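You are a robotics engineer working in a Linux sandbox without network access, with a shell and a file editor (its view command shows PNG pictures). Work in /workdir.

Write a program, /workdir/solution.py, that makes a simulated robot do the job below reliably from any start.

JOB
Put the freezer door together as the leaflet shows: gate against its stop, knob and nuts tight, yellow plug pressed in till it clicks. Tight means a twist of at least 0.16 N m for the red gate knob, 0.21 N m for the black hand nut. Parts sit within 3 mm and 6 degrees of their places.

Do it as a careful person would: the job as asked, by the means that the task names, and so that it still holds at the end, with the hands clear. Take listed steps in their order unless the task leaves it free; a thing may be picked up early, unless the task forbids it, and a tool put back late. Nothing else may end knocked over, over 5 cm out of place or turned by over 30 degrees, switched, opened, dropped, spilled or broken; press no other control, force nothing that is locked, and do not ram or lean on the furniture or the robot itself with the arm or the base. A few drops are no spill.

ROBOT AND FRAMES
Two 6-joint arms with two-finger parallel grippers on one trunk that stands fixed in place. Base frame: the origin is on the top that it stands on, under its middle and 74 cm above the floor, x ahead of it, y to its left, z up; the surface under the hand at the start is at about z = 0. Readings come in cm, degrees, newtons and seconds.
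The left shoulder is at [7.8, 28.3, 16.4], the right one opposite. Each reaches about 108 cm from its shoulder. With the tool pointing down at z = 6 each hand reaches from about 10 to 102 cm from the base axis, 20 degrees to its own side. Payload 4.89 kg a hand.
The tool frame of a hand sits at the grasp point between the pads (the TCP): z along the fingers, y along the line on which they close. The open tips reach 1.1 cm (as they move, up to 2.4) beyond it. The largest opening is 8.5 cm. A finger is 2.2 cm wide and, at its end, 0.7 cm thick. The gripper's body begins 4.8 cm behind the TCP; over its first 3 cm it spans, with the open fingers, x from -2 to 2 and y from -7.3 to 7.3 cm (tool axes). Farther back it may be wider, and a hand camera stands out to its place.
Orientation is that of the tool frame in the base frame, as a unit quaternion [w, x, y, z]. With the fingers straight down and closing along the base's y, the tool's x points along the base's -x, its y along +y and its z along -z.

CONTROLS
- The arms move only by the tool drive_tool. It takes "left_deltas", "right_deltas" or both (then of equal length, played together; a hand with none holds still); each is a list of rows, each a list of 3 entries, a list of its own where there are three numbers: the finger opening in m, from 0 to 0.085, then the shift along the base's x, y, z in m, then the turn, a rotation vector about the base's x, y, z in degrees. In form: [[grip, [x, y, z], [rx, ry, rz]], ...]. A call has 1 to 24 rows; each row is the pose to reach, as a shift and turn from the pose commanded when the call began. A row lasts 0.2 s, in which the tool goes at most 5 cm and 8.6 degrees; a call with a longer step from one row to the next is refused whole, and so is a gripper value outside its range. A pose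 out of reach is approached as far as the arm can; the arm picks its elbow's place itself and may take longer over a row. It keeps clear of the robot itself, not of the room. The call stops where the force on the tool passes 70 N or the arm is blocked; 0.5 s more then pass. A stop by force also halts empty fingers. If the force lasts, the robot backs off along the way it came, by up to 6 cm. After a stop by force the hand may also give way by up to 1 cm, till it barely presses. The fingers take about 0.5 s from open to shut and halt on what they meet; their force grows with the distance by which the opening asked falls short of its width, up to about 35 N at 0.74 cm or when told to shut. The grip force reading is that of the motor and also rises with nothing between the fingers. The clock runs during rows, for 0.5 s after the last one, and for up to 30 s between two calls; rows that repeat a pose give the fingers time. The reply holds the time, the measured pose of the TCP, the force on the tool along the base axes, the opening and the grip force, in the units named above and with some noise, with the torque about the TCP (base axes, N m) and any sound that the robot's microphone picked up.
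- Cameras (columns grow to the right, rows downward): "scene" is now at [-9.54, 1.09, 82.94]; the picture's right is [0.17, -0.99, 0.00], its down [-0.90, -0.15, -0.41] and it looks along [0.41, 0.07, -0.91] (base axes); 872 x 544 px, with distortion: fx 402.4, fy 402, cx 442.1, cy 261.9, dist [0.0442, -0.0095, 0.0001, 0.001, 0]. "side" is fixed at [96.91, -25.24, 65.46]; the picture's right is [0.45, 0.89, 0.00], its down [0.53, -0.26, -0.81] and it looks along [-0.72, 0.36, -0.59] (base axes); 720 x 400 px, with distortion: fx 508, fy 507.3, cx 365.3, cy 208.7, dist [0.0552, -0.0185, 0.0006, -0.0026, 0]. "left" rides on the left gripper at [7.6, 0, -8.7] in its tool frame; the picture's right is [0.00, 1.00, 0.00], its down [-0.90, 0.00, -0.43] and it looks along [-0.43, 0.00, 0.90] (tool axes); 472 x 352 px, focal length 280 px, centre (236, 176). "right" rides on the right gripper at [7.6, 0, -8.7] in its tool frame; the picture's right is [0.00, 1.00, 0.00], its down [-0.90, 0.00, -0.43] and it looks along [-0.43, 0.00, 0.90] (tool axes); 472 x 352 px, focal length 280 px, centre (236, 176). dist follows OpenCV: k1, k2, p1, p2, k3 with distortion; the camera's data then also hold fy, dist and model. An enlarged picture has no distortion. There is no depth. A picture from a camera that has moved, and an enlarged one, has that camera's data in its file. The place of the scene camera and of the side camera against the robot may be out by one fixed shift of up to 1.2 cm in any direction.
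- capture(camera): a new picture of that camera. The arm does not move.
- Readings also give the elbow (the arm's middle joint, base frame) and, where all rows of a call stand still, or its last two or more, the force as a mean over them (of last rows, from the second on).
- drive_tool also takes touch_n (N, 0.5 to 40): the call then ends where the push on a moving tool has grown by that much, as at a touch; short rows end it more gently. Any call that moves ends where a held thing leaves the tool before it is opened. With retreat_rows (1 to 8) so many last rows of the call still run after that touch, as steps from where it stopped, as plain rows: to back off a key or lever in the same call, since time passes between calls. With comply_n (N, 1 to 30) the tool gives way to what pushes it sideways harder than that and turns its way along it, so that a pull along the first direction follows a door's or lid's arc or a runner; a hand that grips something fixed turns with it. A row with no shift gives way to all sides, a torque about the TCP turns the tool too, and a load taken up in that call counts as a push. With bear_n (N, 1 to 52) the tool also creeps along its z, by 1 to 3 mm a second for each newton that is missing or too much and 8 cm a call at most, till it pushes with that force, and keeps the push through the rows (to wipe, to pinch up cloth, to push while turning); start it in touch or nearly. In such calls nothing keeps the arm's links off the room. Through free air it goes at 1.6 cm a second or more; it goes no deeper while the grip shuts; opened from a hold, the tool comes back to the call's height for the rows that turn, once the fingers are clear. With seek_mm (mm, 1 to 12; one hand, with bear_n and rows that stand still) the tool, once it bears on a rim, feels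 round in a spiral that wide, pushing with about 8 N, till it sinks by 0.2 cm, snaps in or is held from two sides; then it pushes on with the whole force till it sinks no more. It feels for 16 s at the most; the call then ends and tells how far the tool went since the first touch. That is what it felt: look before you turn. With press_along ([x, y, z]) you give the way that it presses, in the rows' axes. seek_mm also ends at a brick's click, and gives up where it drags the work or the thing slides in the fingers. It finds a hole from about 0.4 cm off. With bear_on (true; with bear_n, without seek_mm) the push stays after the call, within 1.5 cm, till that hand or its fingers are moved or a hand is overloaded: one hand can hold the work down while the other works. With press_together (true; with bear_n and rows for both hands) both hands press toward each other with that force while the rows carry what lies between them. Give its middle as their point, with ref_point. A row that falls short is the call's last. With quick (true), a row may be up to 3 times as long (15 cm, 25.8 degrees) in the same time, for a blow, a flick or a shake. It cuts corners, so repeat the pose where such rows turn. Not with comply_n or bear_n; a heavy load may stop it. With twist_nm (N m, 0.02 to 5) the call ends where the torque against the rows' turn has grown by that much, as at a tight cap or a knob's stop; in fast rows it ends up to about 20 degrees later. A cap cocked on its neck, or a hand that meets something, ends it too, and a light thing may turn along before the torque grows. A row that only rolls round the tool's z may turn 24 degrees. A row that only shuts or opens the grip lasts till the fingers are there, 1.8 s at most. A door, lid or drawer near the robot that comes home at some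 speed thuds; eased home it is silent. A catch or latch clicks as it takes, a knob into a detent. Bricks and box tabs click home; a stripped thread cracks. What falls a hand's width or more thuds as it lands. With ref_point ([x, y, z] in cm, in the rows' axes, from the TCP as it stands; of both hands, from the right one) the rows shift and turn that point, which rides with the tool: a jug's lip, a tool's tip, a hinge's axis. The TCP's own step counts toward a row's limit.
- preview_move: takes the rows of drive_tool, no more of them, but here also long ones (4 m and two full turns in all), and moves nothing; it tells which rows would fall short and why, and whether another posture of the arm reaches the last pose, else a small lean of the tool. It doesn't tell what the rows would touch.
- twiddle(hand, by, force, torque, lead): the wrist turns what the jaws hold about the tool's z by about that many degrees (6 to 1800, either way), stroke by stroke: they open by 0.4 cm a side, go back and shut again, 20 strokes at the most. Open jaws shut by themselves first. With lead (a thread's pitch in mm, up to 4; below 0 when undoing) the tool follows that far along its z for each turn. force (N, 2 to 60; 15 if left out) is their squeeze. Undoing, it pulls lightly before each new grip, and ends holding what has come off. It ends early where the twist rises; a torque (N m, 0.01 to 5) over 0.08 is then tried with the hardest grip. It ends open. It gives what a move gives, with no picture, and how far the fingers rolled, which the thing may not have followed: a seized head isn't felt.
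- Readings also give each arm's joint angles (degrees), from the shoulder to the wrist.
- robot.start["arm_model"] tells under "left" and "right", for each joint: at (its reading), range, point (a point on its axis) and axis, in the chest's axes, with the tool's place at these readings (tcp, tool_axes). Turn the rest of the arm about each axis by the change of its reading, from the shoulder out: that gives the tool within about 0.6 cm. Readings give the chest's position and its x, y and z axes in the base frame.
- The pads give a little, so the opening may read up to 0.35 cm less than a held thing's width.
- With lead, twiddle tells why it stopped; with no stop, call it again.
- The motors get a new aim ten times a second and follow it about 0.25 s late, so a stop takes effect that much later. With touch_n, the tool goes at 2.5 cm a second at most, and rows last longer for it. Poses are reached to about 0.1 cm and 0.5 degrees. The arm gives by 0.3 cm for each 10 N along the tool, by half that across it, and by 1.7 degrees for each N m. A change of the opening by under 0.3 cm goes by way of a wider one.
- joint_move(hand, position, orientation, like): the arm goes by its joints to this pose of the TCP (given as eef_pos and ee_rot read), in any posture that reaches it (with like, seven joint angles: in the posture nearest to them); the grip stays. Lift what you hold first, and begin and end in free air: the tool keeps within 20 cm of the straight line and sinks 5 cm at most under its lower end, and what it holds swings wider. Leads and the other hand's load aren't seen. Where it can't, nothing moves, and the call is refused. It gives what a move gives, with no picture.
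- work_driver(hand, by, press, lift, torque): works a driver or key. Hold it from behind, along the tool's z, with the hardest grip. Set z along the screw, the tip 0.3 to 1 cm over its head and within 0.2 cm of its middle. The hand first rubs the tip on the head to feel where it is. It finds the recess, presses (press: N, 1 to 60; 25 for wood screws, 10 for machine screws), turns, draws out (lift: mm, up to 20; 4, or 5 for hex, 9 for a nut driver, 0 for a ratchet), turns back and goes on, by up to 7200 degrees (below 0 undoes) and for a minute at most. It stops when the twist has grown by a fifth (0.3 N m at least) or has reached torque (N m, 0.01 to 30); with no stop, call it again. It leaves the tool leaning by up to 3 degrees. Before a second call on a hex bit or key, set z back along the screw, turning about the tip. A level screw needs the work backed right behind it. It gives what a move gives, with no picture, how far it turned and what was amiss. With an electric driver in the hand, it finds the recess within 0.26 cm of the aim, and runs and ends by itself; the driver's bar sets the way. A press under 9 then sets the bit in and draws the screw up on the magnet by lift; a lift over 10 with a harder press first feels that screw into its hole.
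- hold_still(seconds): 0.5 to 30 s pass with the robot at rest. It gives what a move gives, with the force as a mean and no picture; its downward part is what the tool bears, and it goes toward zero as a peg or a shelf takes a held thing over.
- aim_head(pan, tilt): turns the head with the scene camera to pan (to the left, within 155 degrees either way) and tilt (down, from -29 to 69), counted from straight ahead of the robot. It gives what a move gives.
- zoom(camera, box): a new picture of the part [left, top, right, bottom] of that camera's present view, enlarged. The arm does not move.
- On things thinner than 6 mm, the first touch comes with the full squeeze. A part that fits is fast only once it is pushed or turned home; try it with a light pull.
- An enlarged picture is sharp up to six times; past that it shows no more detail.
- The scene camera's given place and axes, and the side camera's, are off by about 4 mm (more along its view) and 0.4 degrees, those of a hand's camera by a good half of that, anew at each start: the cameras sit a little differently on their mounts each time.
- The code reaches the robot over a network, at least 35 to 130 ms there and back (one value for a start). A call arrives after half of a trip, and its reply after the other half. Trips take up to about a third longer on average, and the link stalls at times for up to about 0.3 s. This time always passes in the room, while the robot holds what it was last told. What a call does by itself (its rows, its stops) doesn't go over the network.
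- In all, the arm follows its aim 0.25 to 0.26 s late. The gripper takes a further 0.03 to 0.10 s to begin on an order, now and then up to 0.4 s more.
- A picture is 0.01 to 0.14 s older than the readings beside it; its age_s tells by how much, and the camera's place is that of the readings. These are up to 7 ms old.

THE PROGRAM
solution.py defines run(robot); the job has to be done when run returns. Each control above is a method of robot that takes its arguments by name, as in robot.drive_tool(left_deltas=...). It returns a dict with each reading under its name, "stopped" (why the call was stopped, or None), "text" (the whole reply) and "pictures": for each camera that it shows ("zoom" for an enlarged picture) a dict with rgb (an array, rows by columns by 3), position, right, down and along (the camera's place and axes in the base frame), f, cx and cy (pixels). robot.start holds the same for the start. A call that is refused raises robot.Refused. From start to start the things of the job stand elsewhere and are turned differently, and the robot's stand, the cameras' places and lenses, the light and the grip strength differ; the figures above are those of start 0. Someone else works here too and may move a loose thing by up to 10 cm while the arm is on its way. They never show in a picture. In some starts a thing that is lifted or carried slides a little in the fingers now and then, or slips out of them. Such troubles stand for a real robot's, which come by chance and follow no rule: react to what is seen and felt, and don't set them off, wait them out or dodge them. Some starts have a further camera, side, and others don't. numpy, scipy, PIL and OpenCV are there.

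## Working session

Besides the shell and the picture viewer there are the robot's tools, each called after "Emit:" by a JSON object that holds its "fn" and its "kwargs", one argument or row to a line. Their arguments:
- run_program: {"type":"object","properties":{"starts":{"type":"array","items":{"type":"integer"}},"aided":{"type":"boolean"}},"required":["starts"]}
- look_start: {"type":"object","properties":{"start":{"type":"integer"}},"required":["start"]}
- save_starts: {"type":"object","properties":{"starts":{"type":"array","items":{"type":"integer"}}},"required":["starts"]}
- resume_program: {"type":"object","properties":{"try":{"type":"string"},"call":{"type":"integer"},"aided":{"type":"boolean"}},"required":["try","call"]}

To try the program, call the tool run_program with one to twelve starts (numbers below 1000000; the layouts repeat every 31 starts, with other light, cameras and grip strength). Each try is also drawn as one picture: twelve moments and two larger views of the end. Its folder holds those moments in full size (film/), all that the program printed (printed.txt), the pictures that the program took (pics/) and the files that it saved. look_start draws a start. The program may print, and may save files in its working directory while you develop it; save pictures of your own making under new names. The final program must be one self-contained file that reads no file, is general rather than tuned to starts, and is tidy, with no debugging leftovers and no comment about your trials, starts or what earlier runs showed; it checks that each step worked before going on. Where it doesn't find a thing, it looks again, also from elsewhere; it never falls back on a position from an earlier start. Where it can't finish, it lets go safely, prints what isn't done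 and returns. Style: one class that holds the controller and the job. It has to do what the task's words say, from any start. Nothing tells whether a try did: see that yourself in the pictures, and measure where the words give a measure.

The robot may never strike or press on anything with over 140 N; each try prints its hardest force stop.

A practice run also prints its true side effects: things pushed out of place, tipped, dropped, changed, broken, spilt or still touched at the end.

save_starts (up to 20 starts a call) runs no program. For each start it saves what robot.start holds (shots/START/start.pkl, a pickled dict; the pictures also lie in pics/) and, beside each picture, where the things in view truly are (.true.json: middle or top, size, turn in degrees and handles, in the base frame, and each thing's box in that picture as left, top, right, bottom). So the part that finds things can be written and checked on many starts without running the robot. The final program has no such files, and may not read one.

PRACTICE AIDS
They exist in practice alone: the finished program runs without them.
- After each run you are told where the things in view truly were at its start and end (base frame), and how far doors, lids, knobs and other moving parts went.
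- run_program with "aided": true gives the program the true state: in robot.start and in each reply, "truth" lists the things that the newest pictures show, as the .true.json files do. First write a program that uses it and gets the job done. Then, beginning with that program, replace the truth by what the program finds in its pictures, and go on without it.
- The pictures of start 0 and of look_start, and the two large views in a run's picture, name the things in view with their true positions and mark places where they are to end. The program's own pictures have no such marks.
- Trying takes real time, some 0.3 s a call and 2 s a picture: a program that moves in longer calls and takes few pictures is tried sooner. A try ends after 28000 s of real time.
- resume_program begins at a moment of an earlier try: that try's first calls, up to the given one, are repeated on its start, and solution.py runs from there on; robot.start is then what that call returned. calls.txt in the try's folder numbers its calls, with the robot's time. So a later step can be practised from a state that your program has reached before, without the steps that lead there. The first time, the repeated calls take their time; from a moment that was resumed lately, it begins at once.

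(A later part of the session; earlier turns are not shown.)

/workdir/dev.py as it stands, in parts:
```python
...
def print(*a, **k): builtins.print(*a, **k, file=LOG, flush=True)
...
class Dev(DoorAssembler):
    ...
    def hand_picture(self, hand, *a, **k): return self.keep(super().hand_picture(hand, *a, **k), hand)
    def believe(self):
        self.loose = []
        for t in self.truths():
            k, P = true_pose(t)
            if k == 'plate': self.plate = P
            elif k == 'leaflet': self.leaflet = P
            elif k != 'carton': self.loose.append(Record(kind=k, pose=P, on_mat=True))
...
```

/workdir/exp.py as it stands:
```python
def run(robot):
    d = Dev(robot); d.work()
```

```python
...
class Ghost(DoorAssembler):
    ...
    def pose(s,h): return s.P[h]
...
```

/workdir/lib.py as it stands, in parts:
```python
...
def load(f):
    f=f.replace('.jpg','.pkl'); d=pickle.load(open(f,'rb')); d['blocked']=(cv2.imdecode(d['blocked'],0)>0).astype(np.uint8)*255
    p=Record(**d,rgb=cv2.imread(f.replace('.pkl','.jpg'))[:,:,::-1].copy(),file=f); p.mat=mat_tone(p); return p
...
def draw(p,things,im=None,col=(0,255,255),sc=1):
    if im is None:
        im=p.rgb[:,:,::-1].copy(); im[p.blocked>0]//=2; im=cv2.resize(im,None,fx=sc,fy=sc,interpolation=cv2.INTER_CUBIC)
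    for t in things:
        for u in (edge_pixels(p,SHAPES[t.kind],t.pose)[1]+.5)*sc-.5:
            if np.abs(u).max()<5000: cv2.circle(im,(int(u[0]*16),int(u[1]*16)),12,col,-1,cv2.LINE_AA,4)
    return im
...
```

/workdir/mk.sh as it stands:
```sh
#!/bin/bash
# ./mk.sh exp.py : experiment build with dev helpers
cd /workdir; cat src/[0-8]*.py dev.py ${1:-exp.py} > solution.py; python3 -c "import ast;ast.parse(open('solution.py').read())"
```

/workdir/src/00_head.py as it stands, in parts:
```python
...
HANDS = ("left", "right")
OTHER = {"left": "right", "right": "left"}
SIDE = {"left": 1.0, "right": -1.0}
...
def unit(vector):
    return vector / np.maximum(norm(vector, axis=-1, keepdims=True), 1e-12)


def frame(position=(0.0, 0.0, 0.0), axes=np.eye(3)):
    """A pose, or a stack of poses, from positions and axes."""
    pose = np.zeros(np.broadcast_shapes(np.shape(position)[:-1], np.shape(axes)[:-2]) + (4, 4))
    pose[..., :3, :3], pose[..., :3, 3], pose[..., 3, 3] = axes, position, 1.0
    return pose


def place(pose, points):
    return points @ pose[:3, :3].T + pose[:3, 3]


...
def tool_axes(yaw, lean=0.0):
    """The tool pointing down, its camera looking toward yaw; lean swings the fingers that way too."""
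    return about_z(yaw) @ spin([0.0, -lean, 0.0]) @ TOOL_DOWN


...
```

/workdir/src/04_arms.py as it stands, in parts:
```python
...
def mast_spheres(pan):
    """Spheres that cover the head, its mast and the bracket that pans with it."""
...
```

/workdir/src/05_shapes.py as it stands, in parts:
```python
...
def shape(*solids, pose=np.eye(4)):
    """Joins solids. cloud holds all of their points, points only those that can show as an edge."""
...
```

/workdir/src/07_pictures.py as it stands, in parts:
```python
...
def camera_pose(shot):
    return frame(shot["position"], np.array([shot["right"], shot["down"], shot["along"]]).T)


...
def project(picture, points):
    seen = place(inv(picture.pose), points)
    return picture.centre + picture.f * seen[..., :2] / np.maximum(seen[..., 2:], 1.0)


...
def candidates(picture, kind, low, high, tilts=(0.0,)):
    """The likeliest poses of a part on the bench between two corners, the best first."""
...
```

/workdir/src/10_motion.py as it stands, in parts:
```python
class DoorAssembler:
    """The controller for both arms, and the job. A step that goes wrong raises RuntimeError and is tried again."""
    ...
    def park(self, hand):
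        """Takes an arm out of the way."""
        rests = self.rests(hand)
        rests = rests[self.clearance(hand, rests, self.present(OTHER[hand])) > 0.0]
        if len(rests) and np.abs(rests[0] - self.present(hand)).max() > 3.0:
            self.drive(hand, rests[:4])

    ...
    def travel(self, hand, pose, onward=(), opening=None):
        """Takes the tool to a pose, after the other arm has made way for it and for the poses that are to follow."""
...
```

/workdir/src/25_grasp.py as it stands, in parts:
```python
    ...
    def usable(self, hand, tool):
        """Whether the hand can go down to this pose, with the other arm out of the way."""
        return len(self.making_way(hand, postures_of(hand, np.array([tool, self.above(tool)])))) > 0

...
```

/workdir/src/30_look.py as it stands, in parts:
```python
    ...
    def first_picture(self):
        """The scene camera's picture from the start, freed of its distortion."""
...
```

View /workdir/runs/045_start21/film.png

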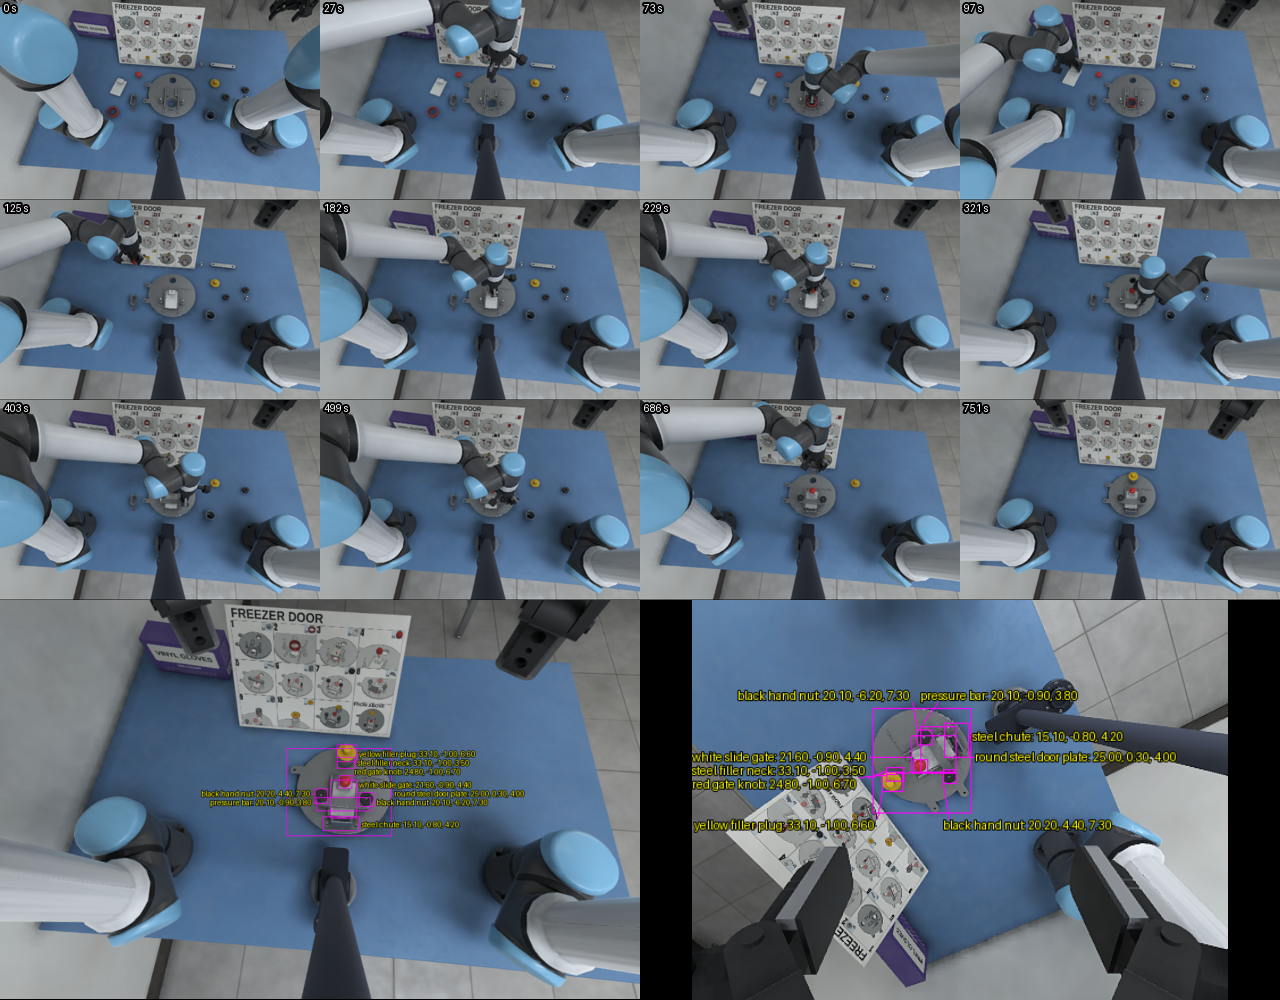

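```bash
cd /workdir; sed -n 1,45p runs/045_start26/log.txt | cut -c1-260; ls runs/045_start26/*scene*.jpg; cat > t_26.py <<'EOF'
from lib import *
ims=[]
for f in sorted(glob.glob('runs/045_start26/*scene*.jpg'))[1:4]:
    p=load(f); c=project(p,np.array([8.3,1.8,1.])).astype(int)
    im=draw(p,[]); ims.append(cv2.resize(im[c[1]-90:c[1]+90,c[0]-110:c[0]+110],None,fx=2,fy=2,interpolation=cv2.INTER_CUBIC))
    g=candidates(p,'spring',np.array([0,-6.]),np.array([16,10.]),(0.,)); print(f,[(round(x.score,2),x.pose[:2,3]) for x in g[:3]])
cv2.imwrite('/tmp/a.png',np.hstack(ims))
EOF
./py t_26.py
```

```text
  25 calib   a0.83 [0.27 0.13 0.01]
  41 calib   a0.87 [ 0.06 -0.09 -0.02]
  54 HEAD 50.0 [67.5, 61.6] real103
  64 HEAD -50.0 [-32.5, 61.6] real122
  74 HEAD 0.0 [17.5, 61.6] real140
 105 noted   spring s0.40 [8.32 1.7  0.97] tilt0 mat err[ 0.02 -0.1  -0.03] yaw0 tilt0
survey ends [-52.  79.] shift [0.01 0.08] [('spring', 0.4)] [] []
 112 look    s0.81 a0.81 v1.00 [ 4.53 21.81] err[ 0.03 -0.09 -0.02] yaw0 tilt0
 112 PICK seal right lean0 w0.9 tilt0 
   NOHOLD seal left [-0.03 -0.02 -0.12] w 0.0 want 0.9 F [ 0.1  0.2 -0.4] M [-0.02, -0.02, 0.02] err[ 2.53 -5.29 -0.02] yaw0 tilt0
   BALK the fingers did not close on the seal [ 6.75 21.81  3.32] at [ 6.72 21.79  3.2 ] [ 0.1  0.2 -0.4] right joints allow a turn about the tool's z of: [180.0, -160.0]

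 120 TROUBLE RuntimeError('the fingers did not close on the seal') 
Setback: the fingers did not close on the seal.
 128 look    s0.87 a0.75 v1.00 [ 1.98 27.09] err[-0.02 -0.01 -0.02] yaw0 tilt0
 133 look    s0.88 a0.83 v1.00 [ 2.   27.09] err[ 0.   -0.01 -0.02] yaw0 tilt0
 133 PICK seal right lean0 w0.9 tilt0 
 141 gripped a0.65 [-0.01  0.07 -0.  ] g29 err[ 0.01  0.01 -0.13] yaw0 tilt2
 145 load    a0.66 v0.57 d [ 0.    0.   -0.01] [0. 0. 0.] w 0.88 err[-0.08  0.1  -0.12] yaw0 tilt3
 145 plate   a0.86 v0.57 moved [ 0.02 -0.03] 0.15
 148 TROUBLE RuntimeError('the right hand met something on its way') 
Setback: the right hand met something on its way.
 154 load    a0.64 v0.57 d [-0.    0.   -0.06] [0. 0. 0.] w 0.88 err[-0.08  0.11 -0.17] yaw0 tilt4
 154 plate   a0.87 v0.56 moved [-0.01  0.03] 0.00
 160 touched [-0.05 -0.08 -0.01] z0.99 [0.5 0.3 0.6]
 165 plate   a0.89 v0.57 moved [-0.02 -0.03] -0.14
 165 inspect seal err[-0.1   0.02 -0.02] yaw0 tilt0  t183 real253
 165 seated  seal 1 s0.86 a0.84 v1.00 [0.05 0.08 0.  ] tilt0.0
 169 look    s0.83 a0.84 v1.00 [24.97 53.15] err[-0.03 -0.05 -0.  ] yaw-0 tilt0
 169 PICK gate left lean-20 w5.8 tilt0 shift
 176 gripped a0.74 [ 0.15 -0.03  0.06] g28 err[ 0.1   0.15 -0.01] yaw-0 tilt0
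 193 look    s0.78 a0.92 v1.00 [ 18.2  -24.22] err[-0.   -0.02  0.  ] yaw-0 tilt0
 193 PICK gate left lean0 w3.2 tilt0 
 200 gripped a0.90 [-0.01  0.   -0.  ] g29 err[-0.01 -0.04  0.01] yaw-0 tilt0
 205 load    a0.93 v0.66 d [-0.01  0.    0.12] [0. 0. 0.] w 3.2 err[0.06 0.03 0.05] yaw-0 tilt0
 205 plate   a0.71 v0.43 moved [0.05 0.05] 0.23
 210 touched [-0.05  0.38  0.01] z2.61 [ 0.1 -0.1 -0.4]
 212 pushed  [-0.05 -0.51  5.8 ]
 216 plate   a0.74 v0.70 moved [-0.01  0.01] 0.04
 216 inspect gate err[-0.07 -0.   -0.  ] yaw0 tilt0  t262 real323
 216 seated  gate 1 s0.80 a0.92 v1.00 [-0.03  0.04  0.  ] tilt0.0
 222 look    s0.87 a0.97 v1.00 [26.18 42.38] err[-0.02 -0.02 -0.05] yaw0 tilt0
 222 PICK knob right lean0 w2.9 tilt0 
 229 gripped a0.71 [-0.    0.05 -0.  ] g29 err[-0.02 -0.   -0.05] yaw0 tilt0
 233 load    a0.81 v0.53 d [-0.    0.    0.04] [0. 0. 0.] w 2.89 err[-0.02  0.01 -0.02] yaw0 tilt0
runs/045_start26/p001_scene_.jpg
runs/045_start26/p010_scene_.jpg
runs/045_start26/p011_scene_.jpg
runs/045_start26/p012_scene_.jpg
runs/045_start26/p010_scene_.jpg [(0.19, array([9.1 , 1.41])), (0.19, array([ 3.87, -3.89]))]
runs/045_start26/p011_scene_.jpg [(0.19, array([ 6.74, -5.6 ])), (0.19, array([6.48, 4.38])), (0.18, array([ 6.09, -4.68]))]
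runs/045_start26/p012_scene_.jpg [(0.19, array([ 8.6 , -2.67])), (0.19, array([3.93, 5.56])), (0.18, array([4.01, 3.89]))]
```

View /tmp/a.png

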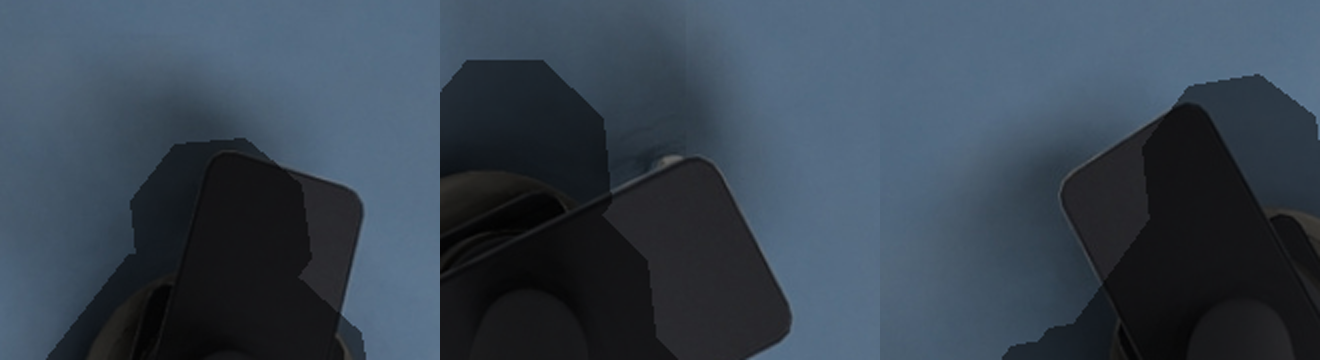

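```bash
cd /workdir; cat > t_26.py <<'EOF'
from lib import *
ims=[]
for f in sorted(glob.glob('runs/045_start26/*scene*.jpg'))[:4]:
    p=load(f); print(f,p.pose[:3,3],p.pose[:3,2]); ims.append(cv2.resize(draw(p,[]),(880,549),interpolation=cv2.INTER_AREA))
cv2.imwrite('/tmp/a.png',np.vstack([np.hstack(ims[:2]),np.hstack(ims[2:])]))
EOF
./py t_26.py; ls shots/21/pics shots/26/pics
```

```text
runs/045_start26/p001_scene_.jpg [-9.22  2.15 83.41] [ 0.45  0.14 -0.88]
runs/045_start26/p010_scene_.jpg [-9.21  2.23 83.41] [ 0.45  0.14 -0.88]
runs/045_start26/p011_scene_.jpg [-13.27   6.65  83.41] [ 0.18  0.44 -0.88]
runs/045_start26/p012_scene_.jpg [-10.    -3.74  83.41] [ 0.4  -0.26 -0.88]
shots/21/pics:
000_left.json
000_left.png
000_left.true.json
000_right.json
000_right.png
000_right.true.json
000_scene.json
000_scene.png
000_scene.true.json
000_side.json
000_side.png
000_side.true.json

shots/26/pics:
000_left.json
000_left.png
000_left.true.json
000_right.json
000_right.png
000_right.true.json
000_scene.json
000_scene.png
000_scene.true.json
000_side.json
000_side.png
000_side.true.json
```

View /tmp/a.png

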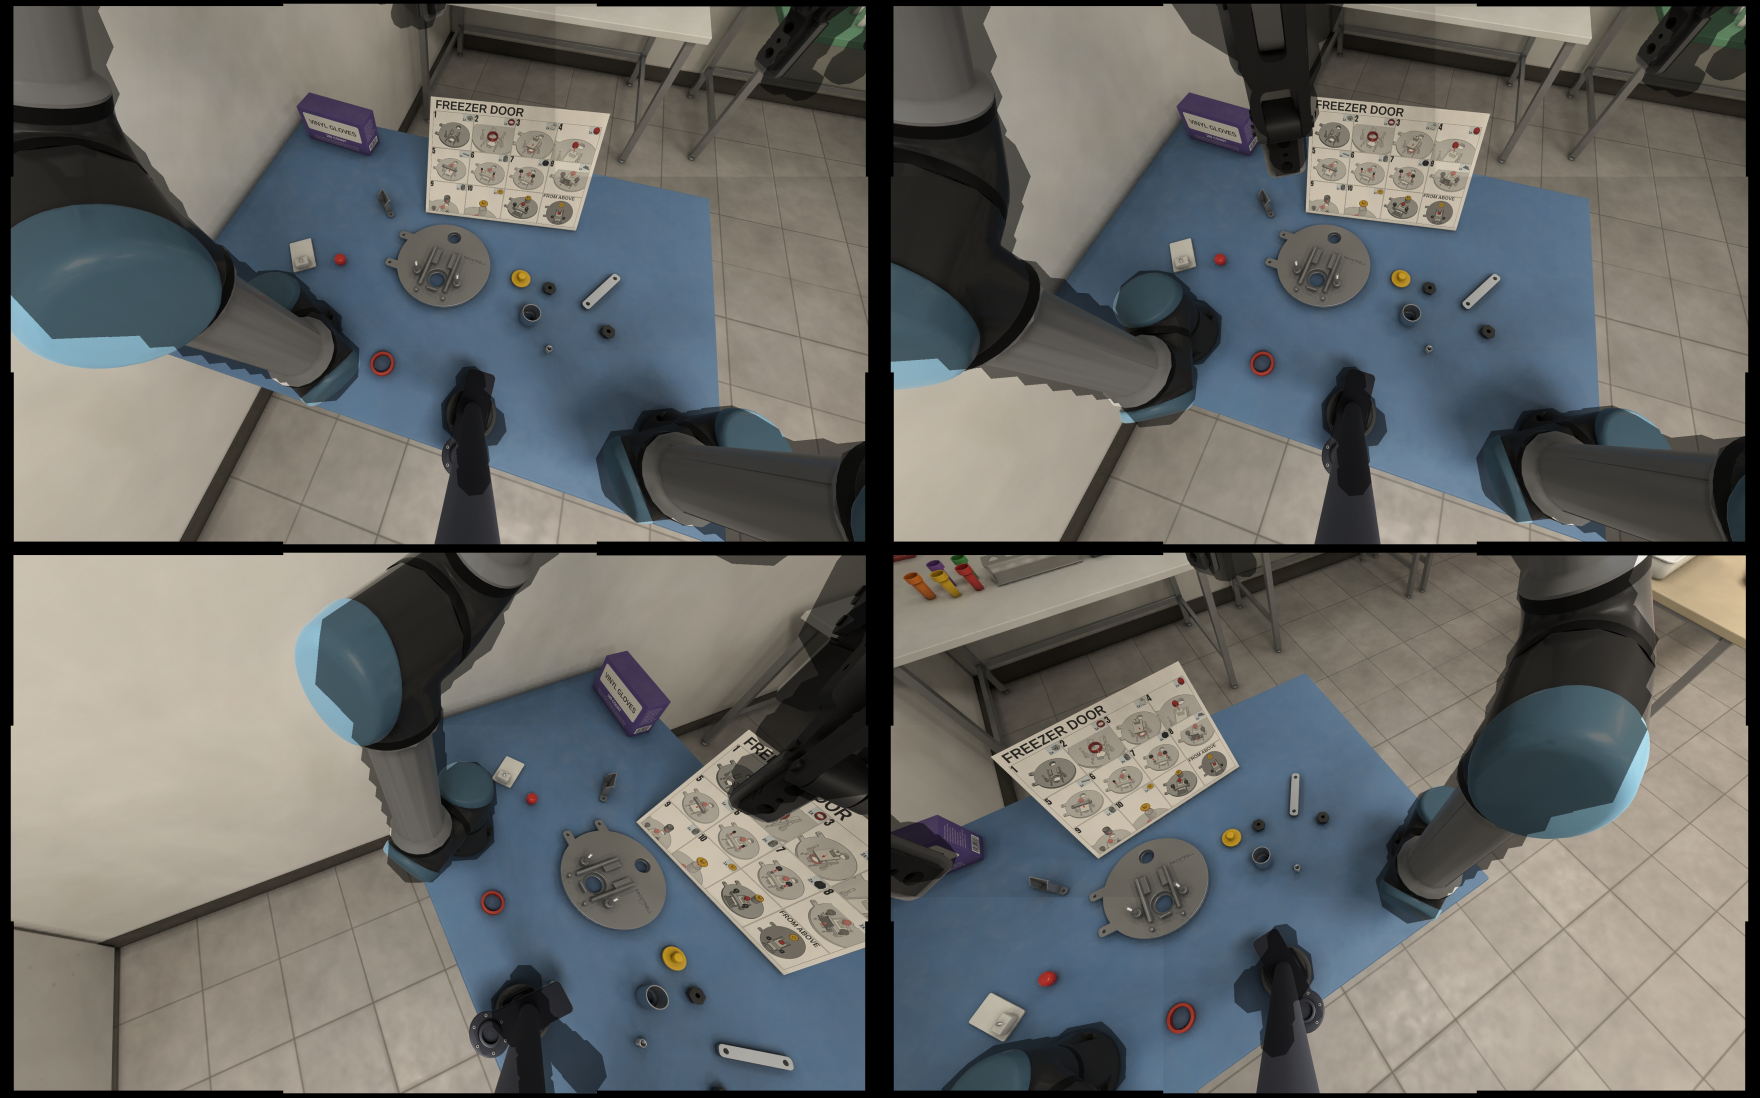

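```bash
cd /workdir; cat > t_mast.py <<'EOF'
from lib import *
# hand pictures and side pictures that see the mast from the side
C=[]
for f in sorted(glob.glob('runs/045_start2*/p*_left_*.pkl')+glob.glob('runs/045_start2*/p*_right_*.pkl')):
    d=pickle.load(open(f,'rb')); P=d['pose']; q=place(inv(P),np.array([2,0,10.]))
    if q[2]>0:
        u=d['centre']+d['f']*q[:2]/q[2]; im=cv2.imread(f.replace('.pkl','.jpg')); h,w=im.shape[:2]
        if 40<u[0]<w-40 and 40<u[1]<h-40: C.append((f,P[:3,3],u))
for c in C: print(*c)
EOF
./py t_mast.py; sed -n 1,60p src/07_pictures.py
```

```text
# ---------------------------------------------------------------------- pictures

# The mark in a picture's mask for the edges of a known thing; a pixel that is wholly blocked has 255.
KNOWN_EDGE = 100


def new_picture(rgb, pose, f, centre):
    """blocked marks the pixels that show the robot, something that is known already, or nothing."""
    return Record(rgb=rgb, pose=pose, f=f, centre=centre, blocked=np.zeros(rgb.shape[:2], np.uint8))


def camera_pose(shot):
    return frame(shot["position"], np.array([shot["right"], shot["down"], shot["along"]]).T)


def optical_centre(shot):
    return np.array([shot["cx"], shot["cy"]]) - 0.5


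def project(picture, points):
    seen = place(inv(picture.pose), points)
    return picture.centre + picture.f * seen[..., :2] / np.maximum(seen[..., 2:], 1.0)


def ground(picture, pixels, height):
    """Where the rays through these pixels meet a level plane."""
    rays = np.c_[(pixels - picture.centre) / picture.f, np.ones(len(pixels))] @ picture.pose[:3, :3].T
    eye = picture.pose[:3, 3]
    return eye + rays * (height - eye[2]) / np.minimum(rays[:, 2:], -1e-3)


def sample(image, pixels, outside=0):
    pixels = np.clip(pixels, -9.0, 9000.0).astype(np.float32)
    return cv2.remap(image, pixels[..., 0], pixels[..., 1], cv2.INTER_LINEAR, borderValue=outside)


def cover(picture, points):
    """Marks the hull of these points as blocked."""
    points = points[place(inv(picture.pose), points)[:, 2] > 1.5]
    if len(points) > 2:
        hull = cv2.convexHull(np.clip(project(picture, points), -20000, 20000).round().astype(np.int32))
        cv2.fillConvexPoly(picture.blocked, hull, 255)


def cover_spheres(picture, spheres):
    ball = unit(np.array([way for way in product((-1.0, 0.0, 1.0), repeat=3) if any(way)]))
    for sphere in spheres:
        if norm(sphere[:3] - picture.pose[:3, 3]) > 2.0 * sphere[3] + 4.0:
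            cover(picture, sphere[:3] + 1.15 * sphere[3] * ball)


def without(picture, things, margin=0.15):
    """A copy of the picture in which these things are blocked."""
    picture = changed(picture, blocked=picture.blocked.copy())
    for thing in things:
        body = SHAPES[thing.kind]
        cover(picture, place(thing.pose, body.cloud + margin * unit(body.cloud - body.middle)))
    return picture
```

View /workdir/shots/26/pics/000_side.png

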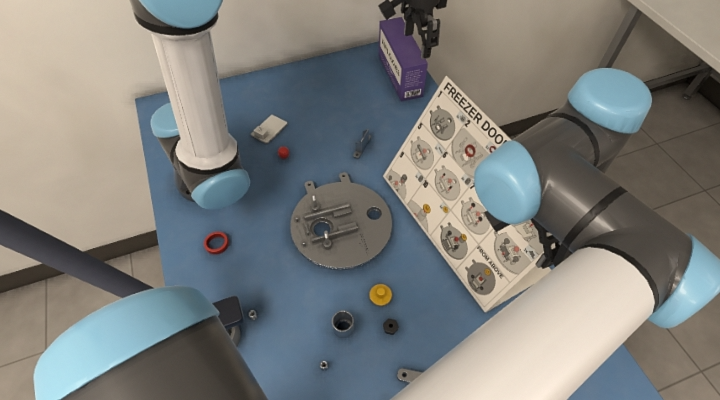

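```bash
cd /workdir; ls runs/045_start26/pics | wc -l; ls runs/045_start26/pics | head -8; cat > t_mast.py <<'EOF'
from lib import *
C=[]
for f in sorted(glob.glob('runs/045_start2*/pics/*.json')):
    if 'true' in f: continue
    d=json.load(open(f))
    if 'position' not in d: print(d); break
    P=camera_pose(d)
    if P[2,3]>70 : continue
    q=place(inv(P),np.array([2,0,10.]))
    if q[2]>0:
        u=np.array([d['cx'],d['cy']])+d['f']*q[:2]/q[2]; im=cv2.imread(f.replace('.json','.png')); h,w=im.shape[:2]
        if 20<u[0]<w-20 and 20<u[1]<h-20: C.append((f,P[:3,3],u,d['f'],(w,h)))
for c in C: print(*c)
EOF
./py t_mast.py | head -70
```

```text
256
000_left.json
000_left.png
000_right.json
000_right.png
000_scene.json
000_scene.png
000_side.json
000_side.png
runs/045_start21/pics/000_side.json [98.91 23.31 63.19] [481.41 177.04] 548.7 (720, 400)
runs/045_start21/pics/045_zoom.json [32.5  -2.58 33.66] [266.54 316.69] 280.0 (472, 352)
runs/045_start21/pics/542_zoom.json [32.36 -2.48 33.64] [267.64 315.64] 280.0 (472, 352)
runs/045_start26/pics/092_zoom.json [ 9.95 -0.56 34.55] [208.67  99.32] 538.6 (472, 352)
```

```bash
cd /workdir; cat > exp_mast.py <<'EOF'
def run(robot):
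    d = Dev(robot); d.believe(); d.ends = np.array([-68., 64.]); d.mast = mast_spheres(0.0); d.tag = 'mast'
    for h in HANDS: d.park(h)
    for h in HANDS:
        s = SIDE[h]; n = 0
        for ang, r, z, lean in ((90, 16, 16, 40), (75, 15, 17, 40), (55, 17, 17, 40), (20, 17, 17, 30), (100, 22, 40, 60), (70, 24, 55, 75), (40, 10, 22, 0)):
            for hh in (h, OTHER[h]):
                tool = frame([2 + r * np.cos(np.radians(ang)), s * r * np.sin(np.radians(ang)), z], tool_axes(180 + s * ang, lean))
                if d.usable(hh, tool):
                    try:
                        d.travel(hh, tool); p = d.hand_picture(hh); print(p.name, hh, s * ang, r, z); break
                    except RuntimeError as e: print(e)
    for h in HANDS: d.park(h)
EOF
./mk.sh exp_mast.py
```

```text
(no output)
```

Emit:
{"fn": "run_program", "kwargs": {
  "starts": [21],
  "aided": true
}}

```text
start 21: the program ran to its end; ended at 29 s after 21 calls; force stops 0; side effects: none; picture: runs/046_start21/film.png
truly, at the start (base frame, cm): round steel door plate middle [25.0, 0.2, 4.0], turned -90.0 degrees; red port seal middle [13.6, 27.5, 0.8], turned 123.0 degrees; white slide gate middle [27.5, 27.4, 1.8], turned -105.0 degrees; pressure bar middle [44.5, -27.9, 0.6], turned 86.0 degrees; gate spring middle [44.8, -16.3, 1.0], turned -22.0 degrees; gate spring middle [25.9, -38.6, 1.0], turned 47.0 degrees; steel chute middle [19.6, 17.9, 2.5], turned 179.0 degrees; steel filler neck middle [14.4, -19.5, 2.4], turned 76.0 degrees; black hand nut middle [30.3, -38.6, 0.9], turned -177.0 degrees; black hand nut middle [25.6, -28.5, 0.9], turned 126.0 degrees; red gate knob middle [35.3, 17.6, 1.5], turned -27.0 degrees; yellow filler plug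 middle [33.4, -23.3, 1.4], turned 176.0 degrees; door leaflet middle [51.8, 8.2, 13.3], turned -91.0 degrees
truly, at the end (base frame, cm): round steel door plate middle [25.0, 0.2, 4.0], turned -90.0 degrees; red port seal middle [13.6, 27.5, 0.8], turned 123.0 degrees; white slide gate middle [27.5, 27.4, 1.8], turned -105.0 degrees; pressure bar middle [44.5, -27.9, 0.6], turned 86.0 degrees; gate spring middle [44.8, -16.3, 1.0], turned -22.0 degrees; gate spring middle [25.9, -38.6, 1.0], turned 47.0 degrees; steel chute middle [19.6, 17.9, 2.5], turned 179.0 degrees; steel filler neck middle [14.4, -19.5, 2.4], turned 76.0 degrees; black hand nut middle [30.3, -38.6, 0.9], turned -177.0 degrees; black hand nut middle [25.6, -28.5, 0.9], turned 126.0 degrees; red gate knob middle [35.3, 17.6, 1.5], turned -27.0 degrees; yellow filler plug middle [33.4, -23.3, 1.4], turned 176.0 degrees
```

```bash
cd /workdir; cat runs/046_start21/log.txt | cut -c1-200; cat > t_mast.py <<'EOF'
from lib import *
def grid(p,im,sc):
    for x in range(-20,11,2):
        for z in range(0,80,2):
            q=np.array([x,0,z*1.])
            if place(inv(p.pose),q)[2]>3:
                u=(project(p,q)+.5)*sc-.5; big=x%10==0 and z%10==0
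                cv2.circle(im,(int(u[0]),int(u[1])),3 if big else 1,(0,0,255) if big else (0,255,255),-1)
                if big: cv2.putText(im,f'{x},{z}',(int(u[0])+3,int(u[1])-3),0,.45,(0,0,255),1)
ims=[]
for f in sorted(glob.glob('runs/046_start21/p*.jpg')):
    p=load(f); print(f,p.pose[:3,3]); im=cv2.resize(np.clip(255*(p.rgb[:,:,::-1]/255.)**.6,0,255).astype(np.uint8),None,fx=1.5,fy=1.5,interpolation=cv2.INTER_CUBIC); grid(p,im,1.5); ims.append(im)
while len(ims)%2: ims.append(0*ims[0])
cv2.imwrite('/tmp/a.png',np.vstack([np.hstack(ims[i:i+2]) for i in range(0,len(ims),2)]))
EOF
./py t_mast.py
```

```text
p001_left_mast left 20.0 17 17
p002_right_mast right 40.0 10 22
p003_right_mast right -20.0 17 17
p004_right_mast right -40.0 10 22
runs/046_start21/p001_left_mast.jpg [28.3   9.45 20.9 ]
runs/046_start21/p002_right_mast.jpg [15.45 11.2  30.7 ]
runs/046_start21/p003_right_mast.jpg [28.22 -9.47 20.81]
runs/046_start21/p004_right_mast.jpg [ 15.62 -11.24  30.69]
```

View /tmp/a.png

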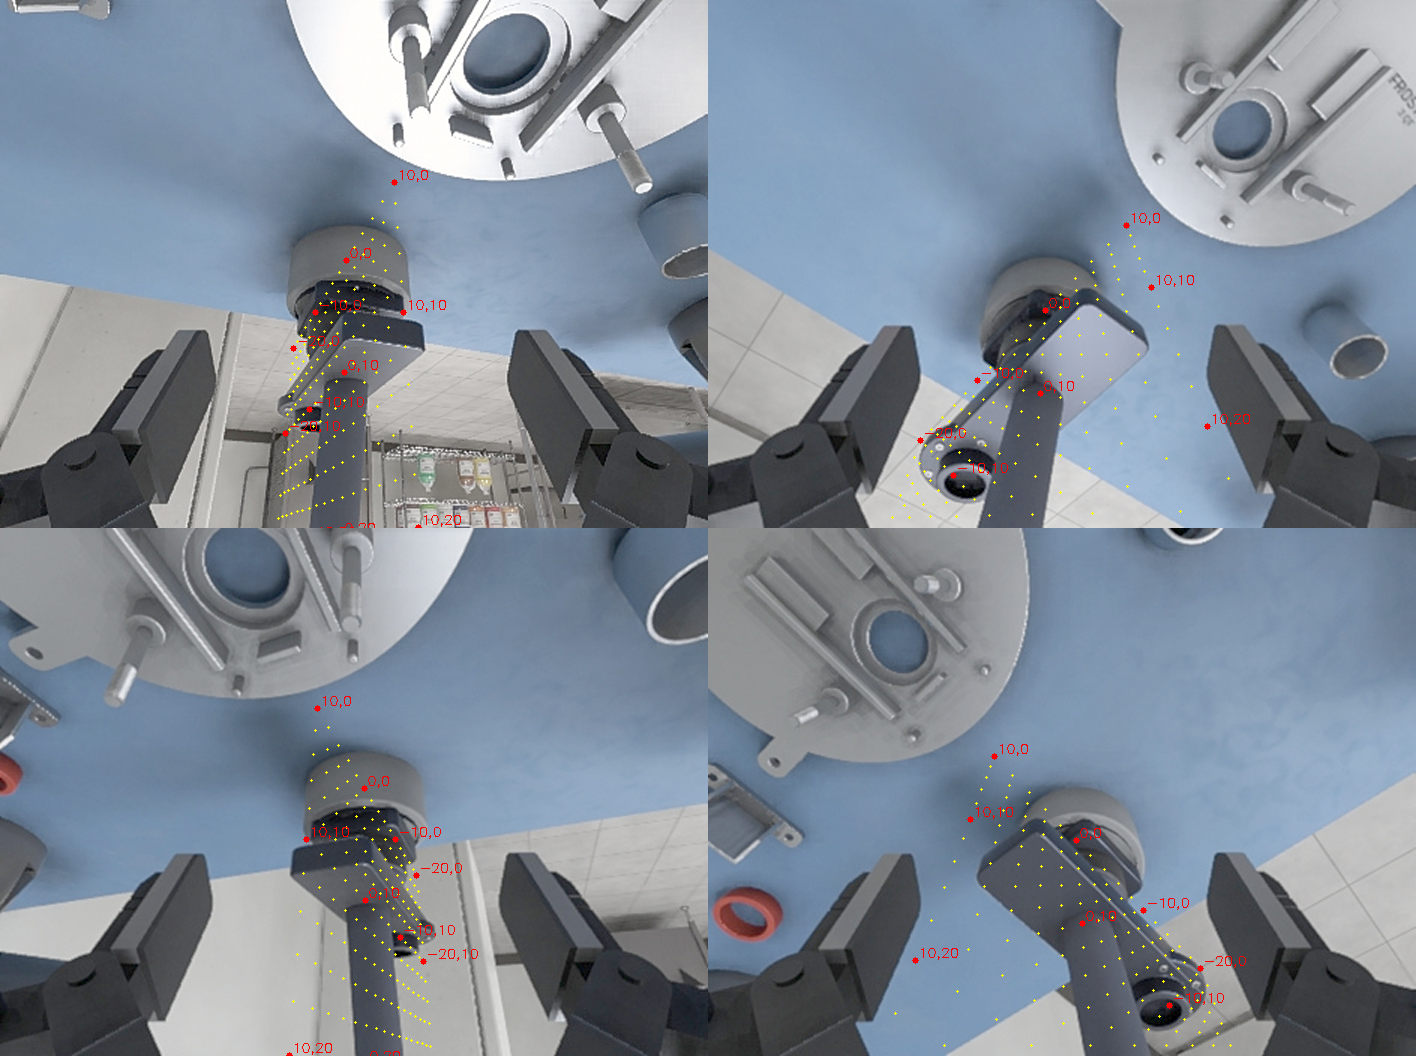

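```bash
cd /workdir; cat > t_mast2.py <<'EOF'
from lib import *
P=[load(f) for f in sorted(glob.glob('runs/046_start21/p*.jpg'))]; off=[(0,0),(708,0),(0,528),(708,528)]
def tri(obs):
    A=np.zeros((3,3)); b=np.zeros(3)
    for i,u in obs:
        p=P[i]; u=(np.array(u,float)-off[i]+.5)/1.5-.5; d=unit(p.pose[:3,:3]@np.r_[(u-p.centre)/p.f,1]); M=np.eye(3)-np.outer(d,d); A+=M; b+=M@p.pose[:3,3]
    return np.linalg.solve(A,b)
print('+y',tri([(0,(345,335)),(1,(1087,303)),(2,(291,872)),(3,(977,876))]))
print('-y',tri([(0,(425,345)),(1,(1150,348)),(2,(367,862)),(3,(1035,832))]))
print('ring',tri([(1,(965,483)),(3,(1163,1010))]))
EOF
./py t_mast2.py
cat > t_mast3.py <<'EOF'
from lib import *
def mast2():
    S=[[0,0,2.5,5.4],[-14,0,83,8.0]]
    S+=[[x,y,9.0,1.8] for x in np.linspace(-11,5.5,8) for y in (-1.4,1.4)]
    S+=[[-16*t,0,10+66*t,2.0] for t in np.linspace(0.02,1,22)]
    return np.array(S)
def show(p,sc):
    im=cv2.resize(np.clip(255*(p.rgb[:,:,::-1]/255.)**.6,0,255).astype(np.uint8),None,fx=sc,fy=sc,interpolation=cv2.INTER_CUBIC)
    for s in mast2():
        d=place(inv(p.pose),s[:3])
        if d[2]>2*s[3]+3: u=(project(p,s[:3])+.5)*sc; cv2.circle(im,(int(u[0]),int(u[1])),int(p.f*sc*s[3]/d[2]),(0,255,255),1)
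    return im
ims=[show(load(f),1.2) for f in sorted(glob.glob('runs/046_start21/p*.jpg'))[:3]]
rows=[np.hstack(ims)]
S=[]
for n in range(31):
    st=pickle.load(open(f'shots/{n}/start.pkl','rb'))
    if 'side' in st['pictures']:
        j=DoorAssembler(Record(start=dict(st,pictures={'scene':st['pictures']['side']}))); j.hide_robot=lambda p:p; p=j.first_picture()
        q=project(p,np.array([-8,0,43.]))
        if 0<q[0]<720 and 0<q[1]<400: S.append((n,p)); print(n,p.pose[:3,3],q)
S.sort(key=lambda s:-abs(s[1].pose[1,3]))
ims=[cv2.resize(show(p,1),(566,314)) for n,p in S[:6]]
sc=[cv2.resize(show(load(f),1)[900:,900:1800],(566,460)) for f in sorted(glob.glob('runs/045_start26/*scene*.jpg'))[1:4]]
rows+=[np.hstack(ims[:3]),np.hstack(ims[3:6]),np.hstack(sc)]
cv2.imwrite('/tmp/a.png',np.vstack([r[:,:1698] for r in rows]))
EOF
./py t_mast3.py
```

```text
+y [ 7.12  2.32 10.4 ]
-y [ 7.29 -2.55 10.51]
ring [-8.28 -0.21 11.47]
1 [128.6   10.5   86.85] [385.02  46.13]
2 [65.44 53.47 98.24] [546.33   4.65]
6 [128.34  17.49  93.4 ] [426.84  45.03]
10 [ -1.05 -12.01 106.92] [290.86 302.07]
13 [159.02 -52.42 108.31] [368.31  68.24]
14 [108.75 -77.09 107.07] [412.77  31.33]
18 [103.09  13.87  71.07] [476.82  30.36]
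19 [128.7   11.81  84.25] [398.14  61.38]
20 [ -4.8  -71.77  62.78] [23.84 71.29]
22 [159.04 -30.75 123.69] [358.21  88.49]
25 [ 85.9   51.14 115.35] [390.43  39.78]
26 [ 16.93 -38.51  92.52] [ 66.8  252.84]
30 [83.22 36.51 97.04] [466.43  24.53]
```

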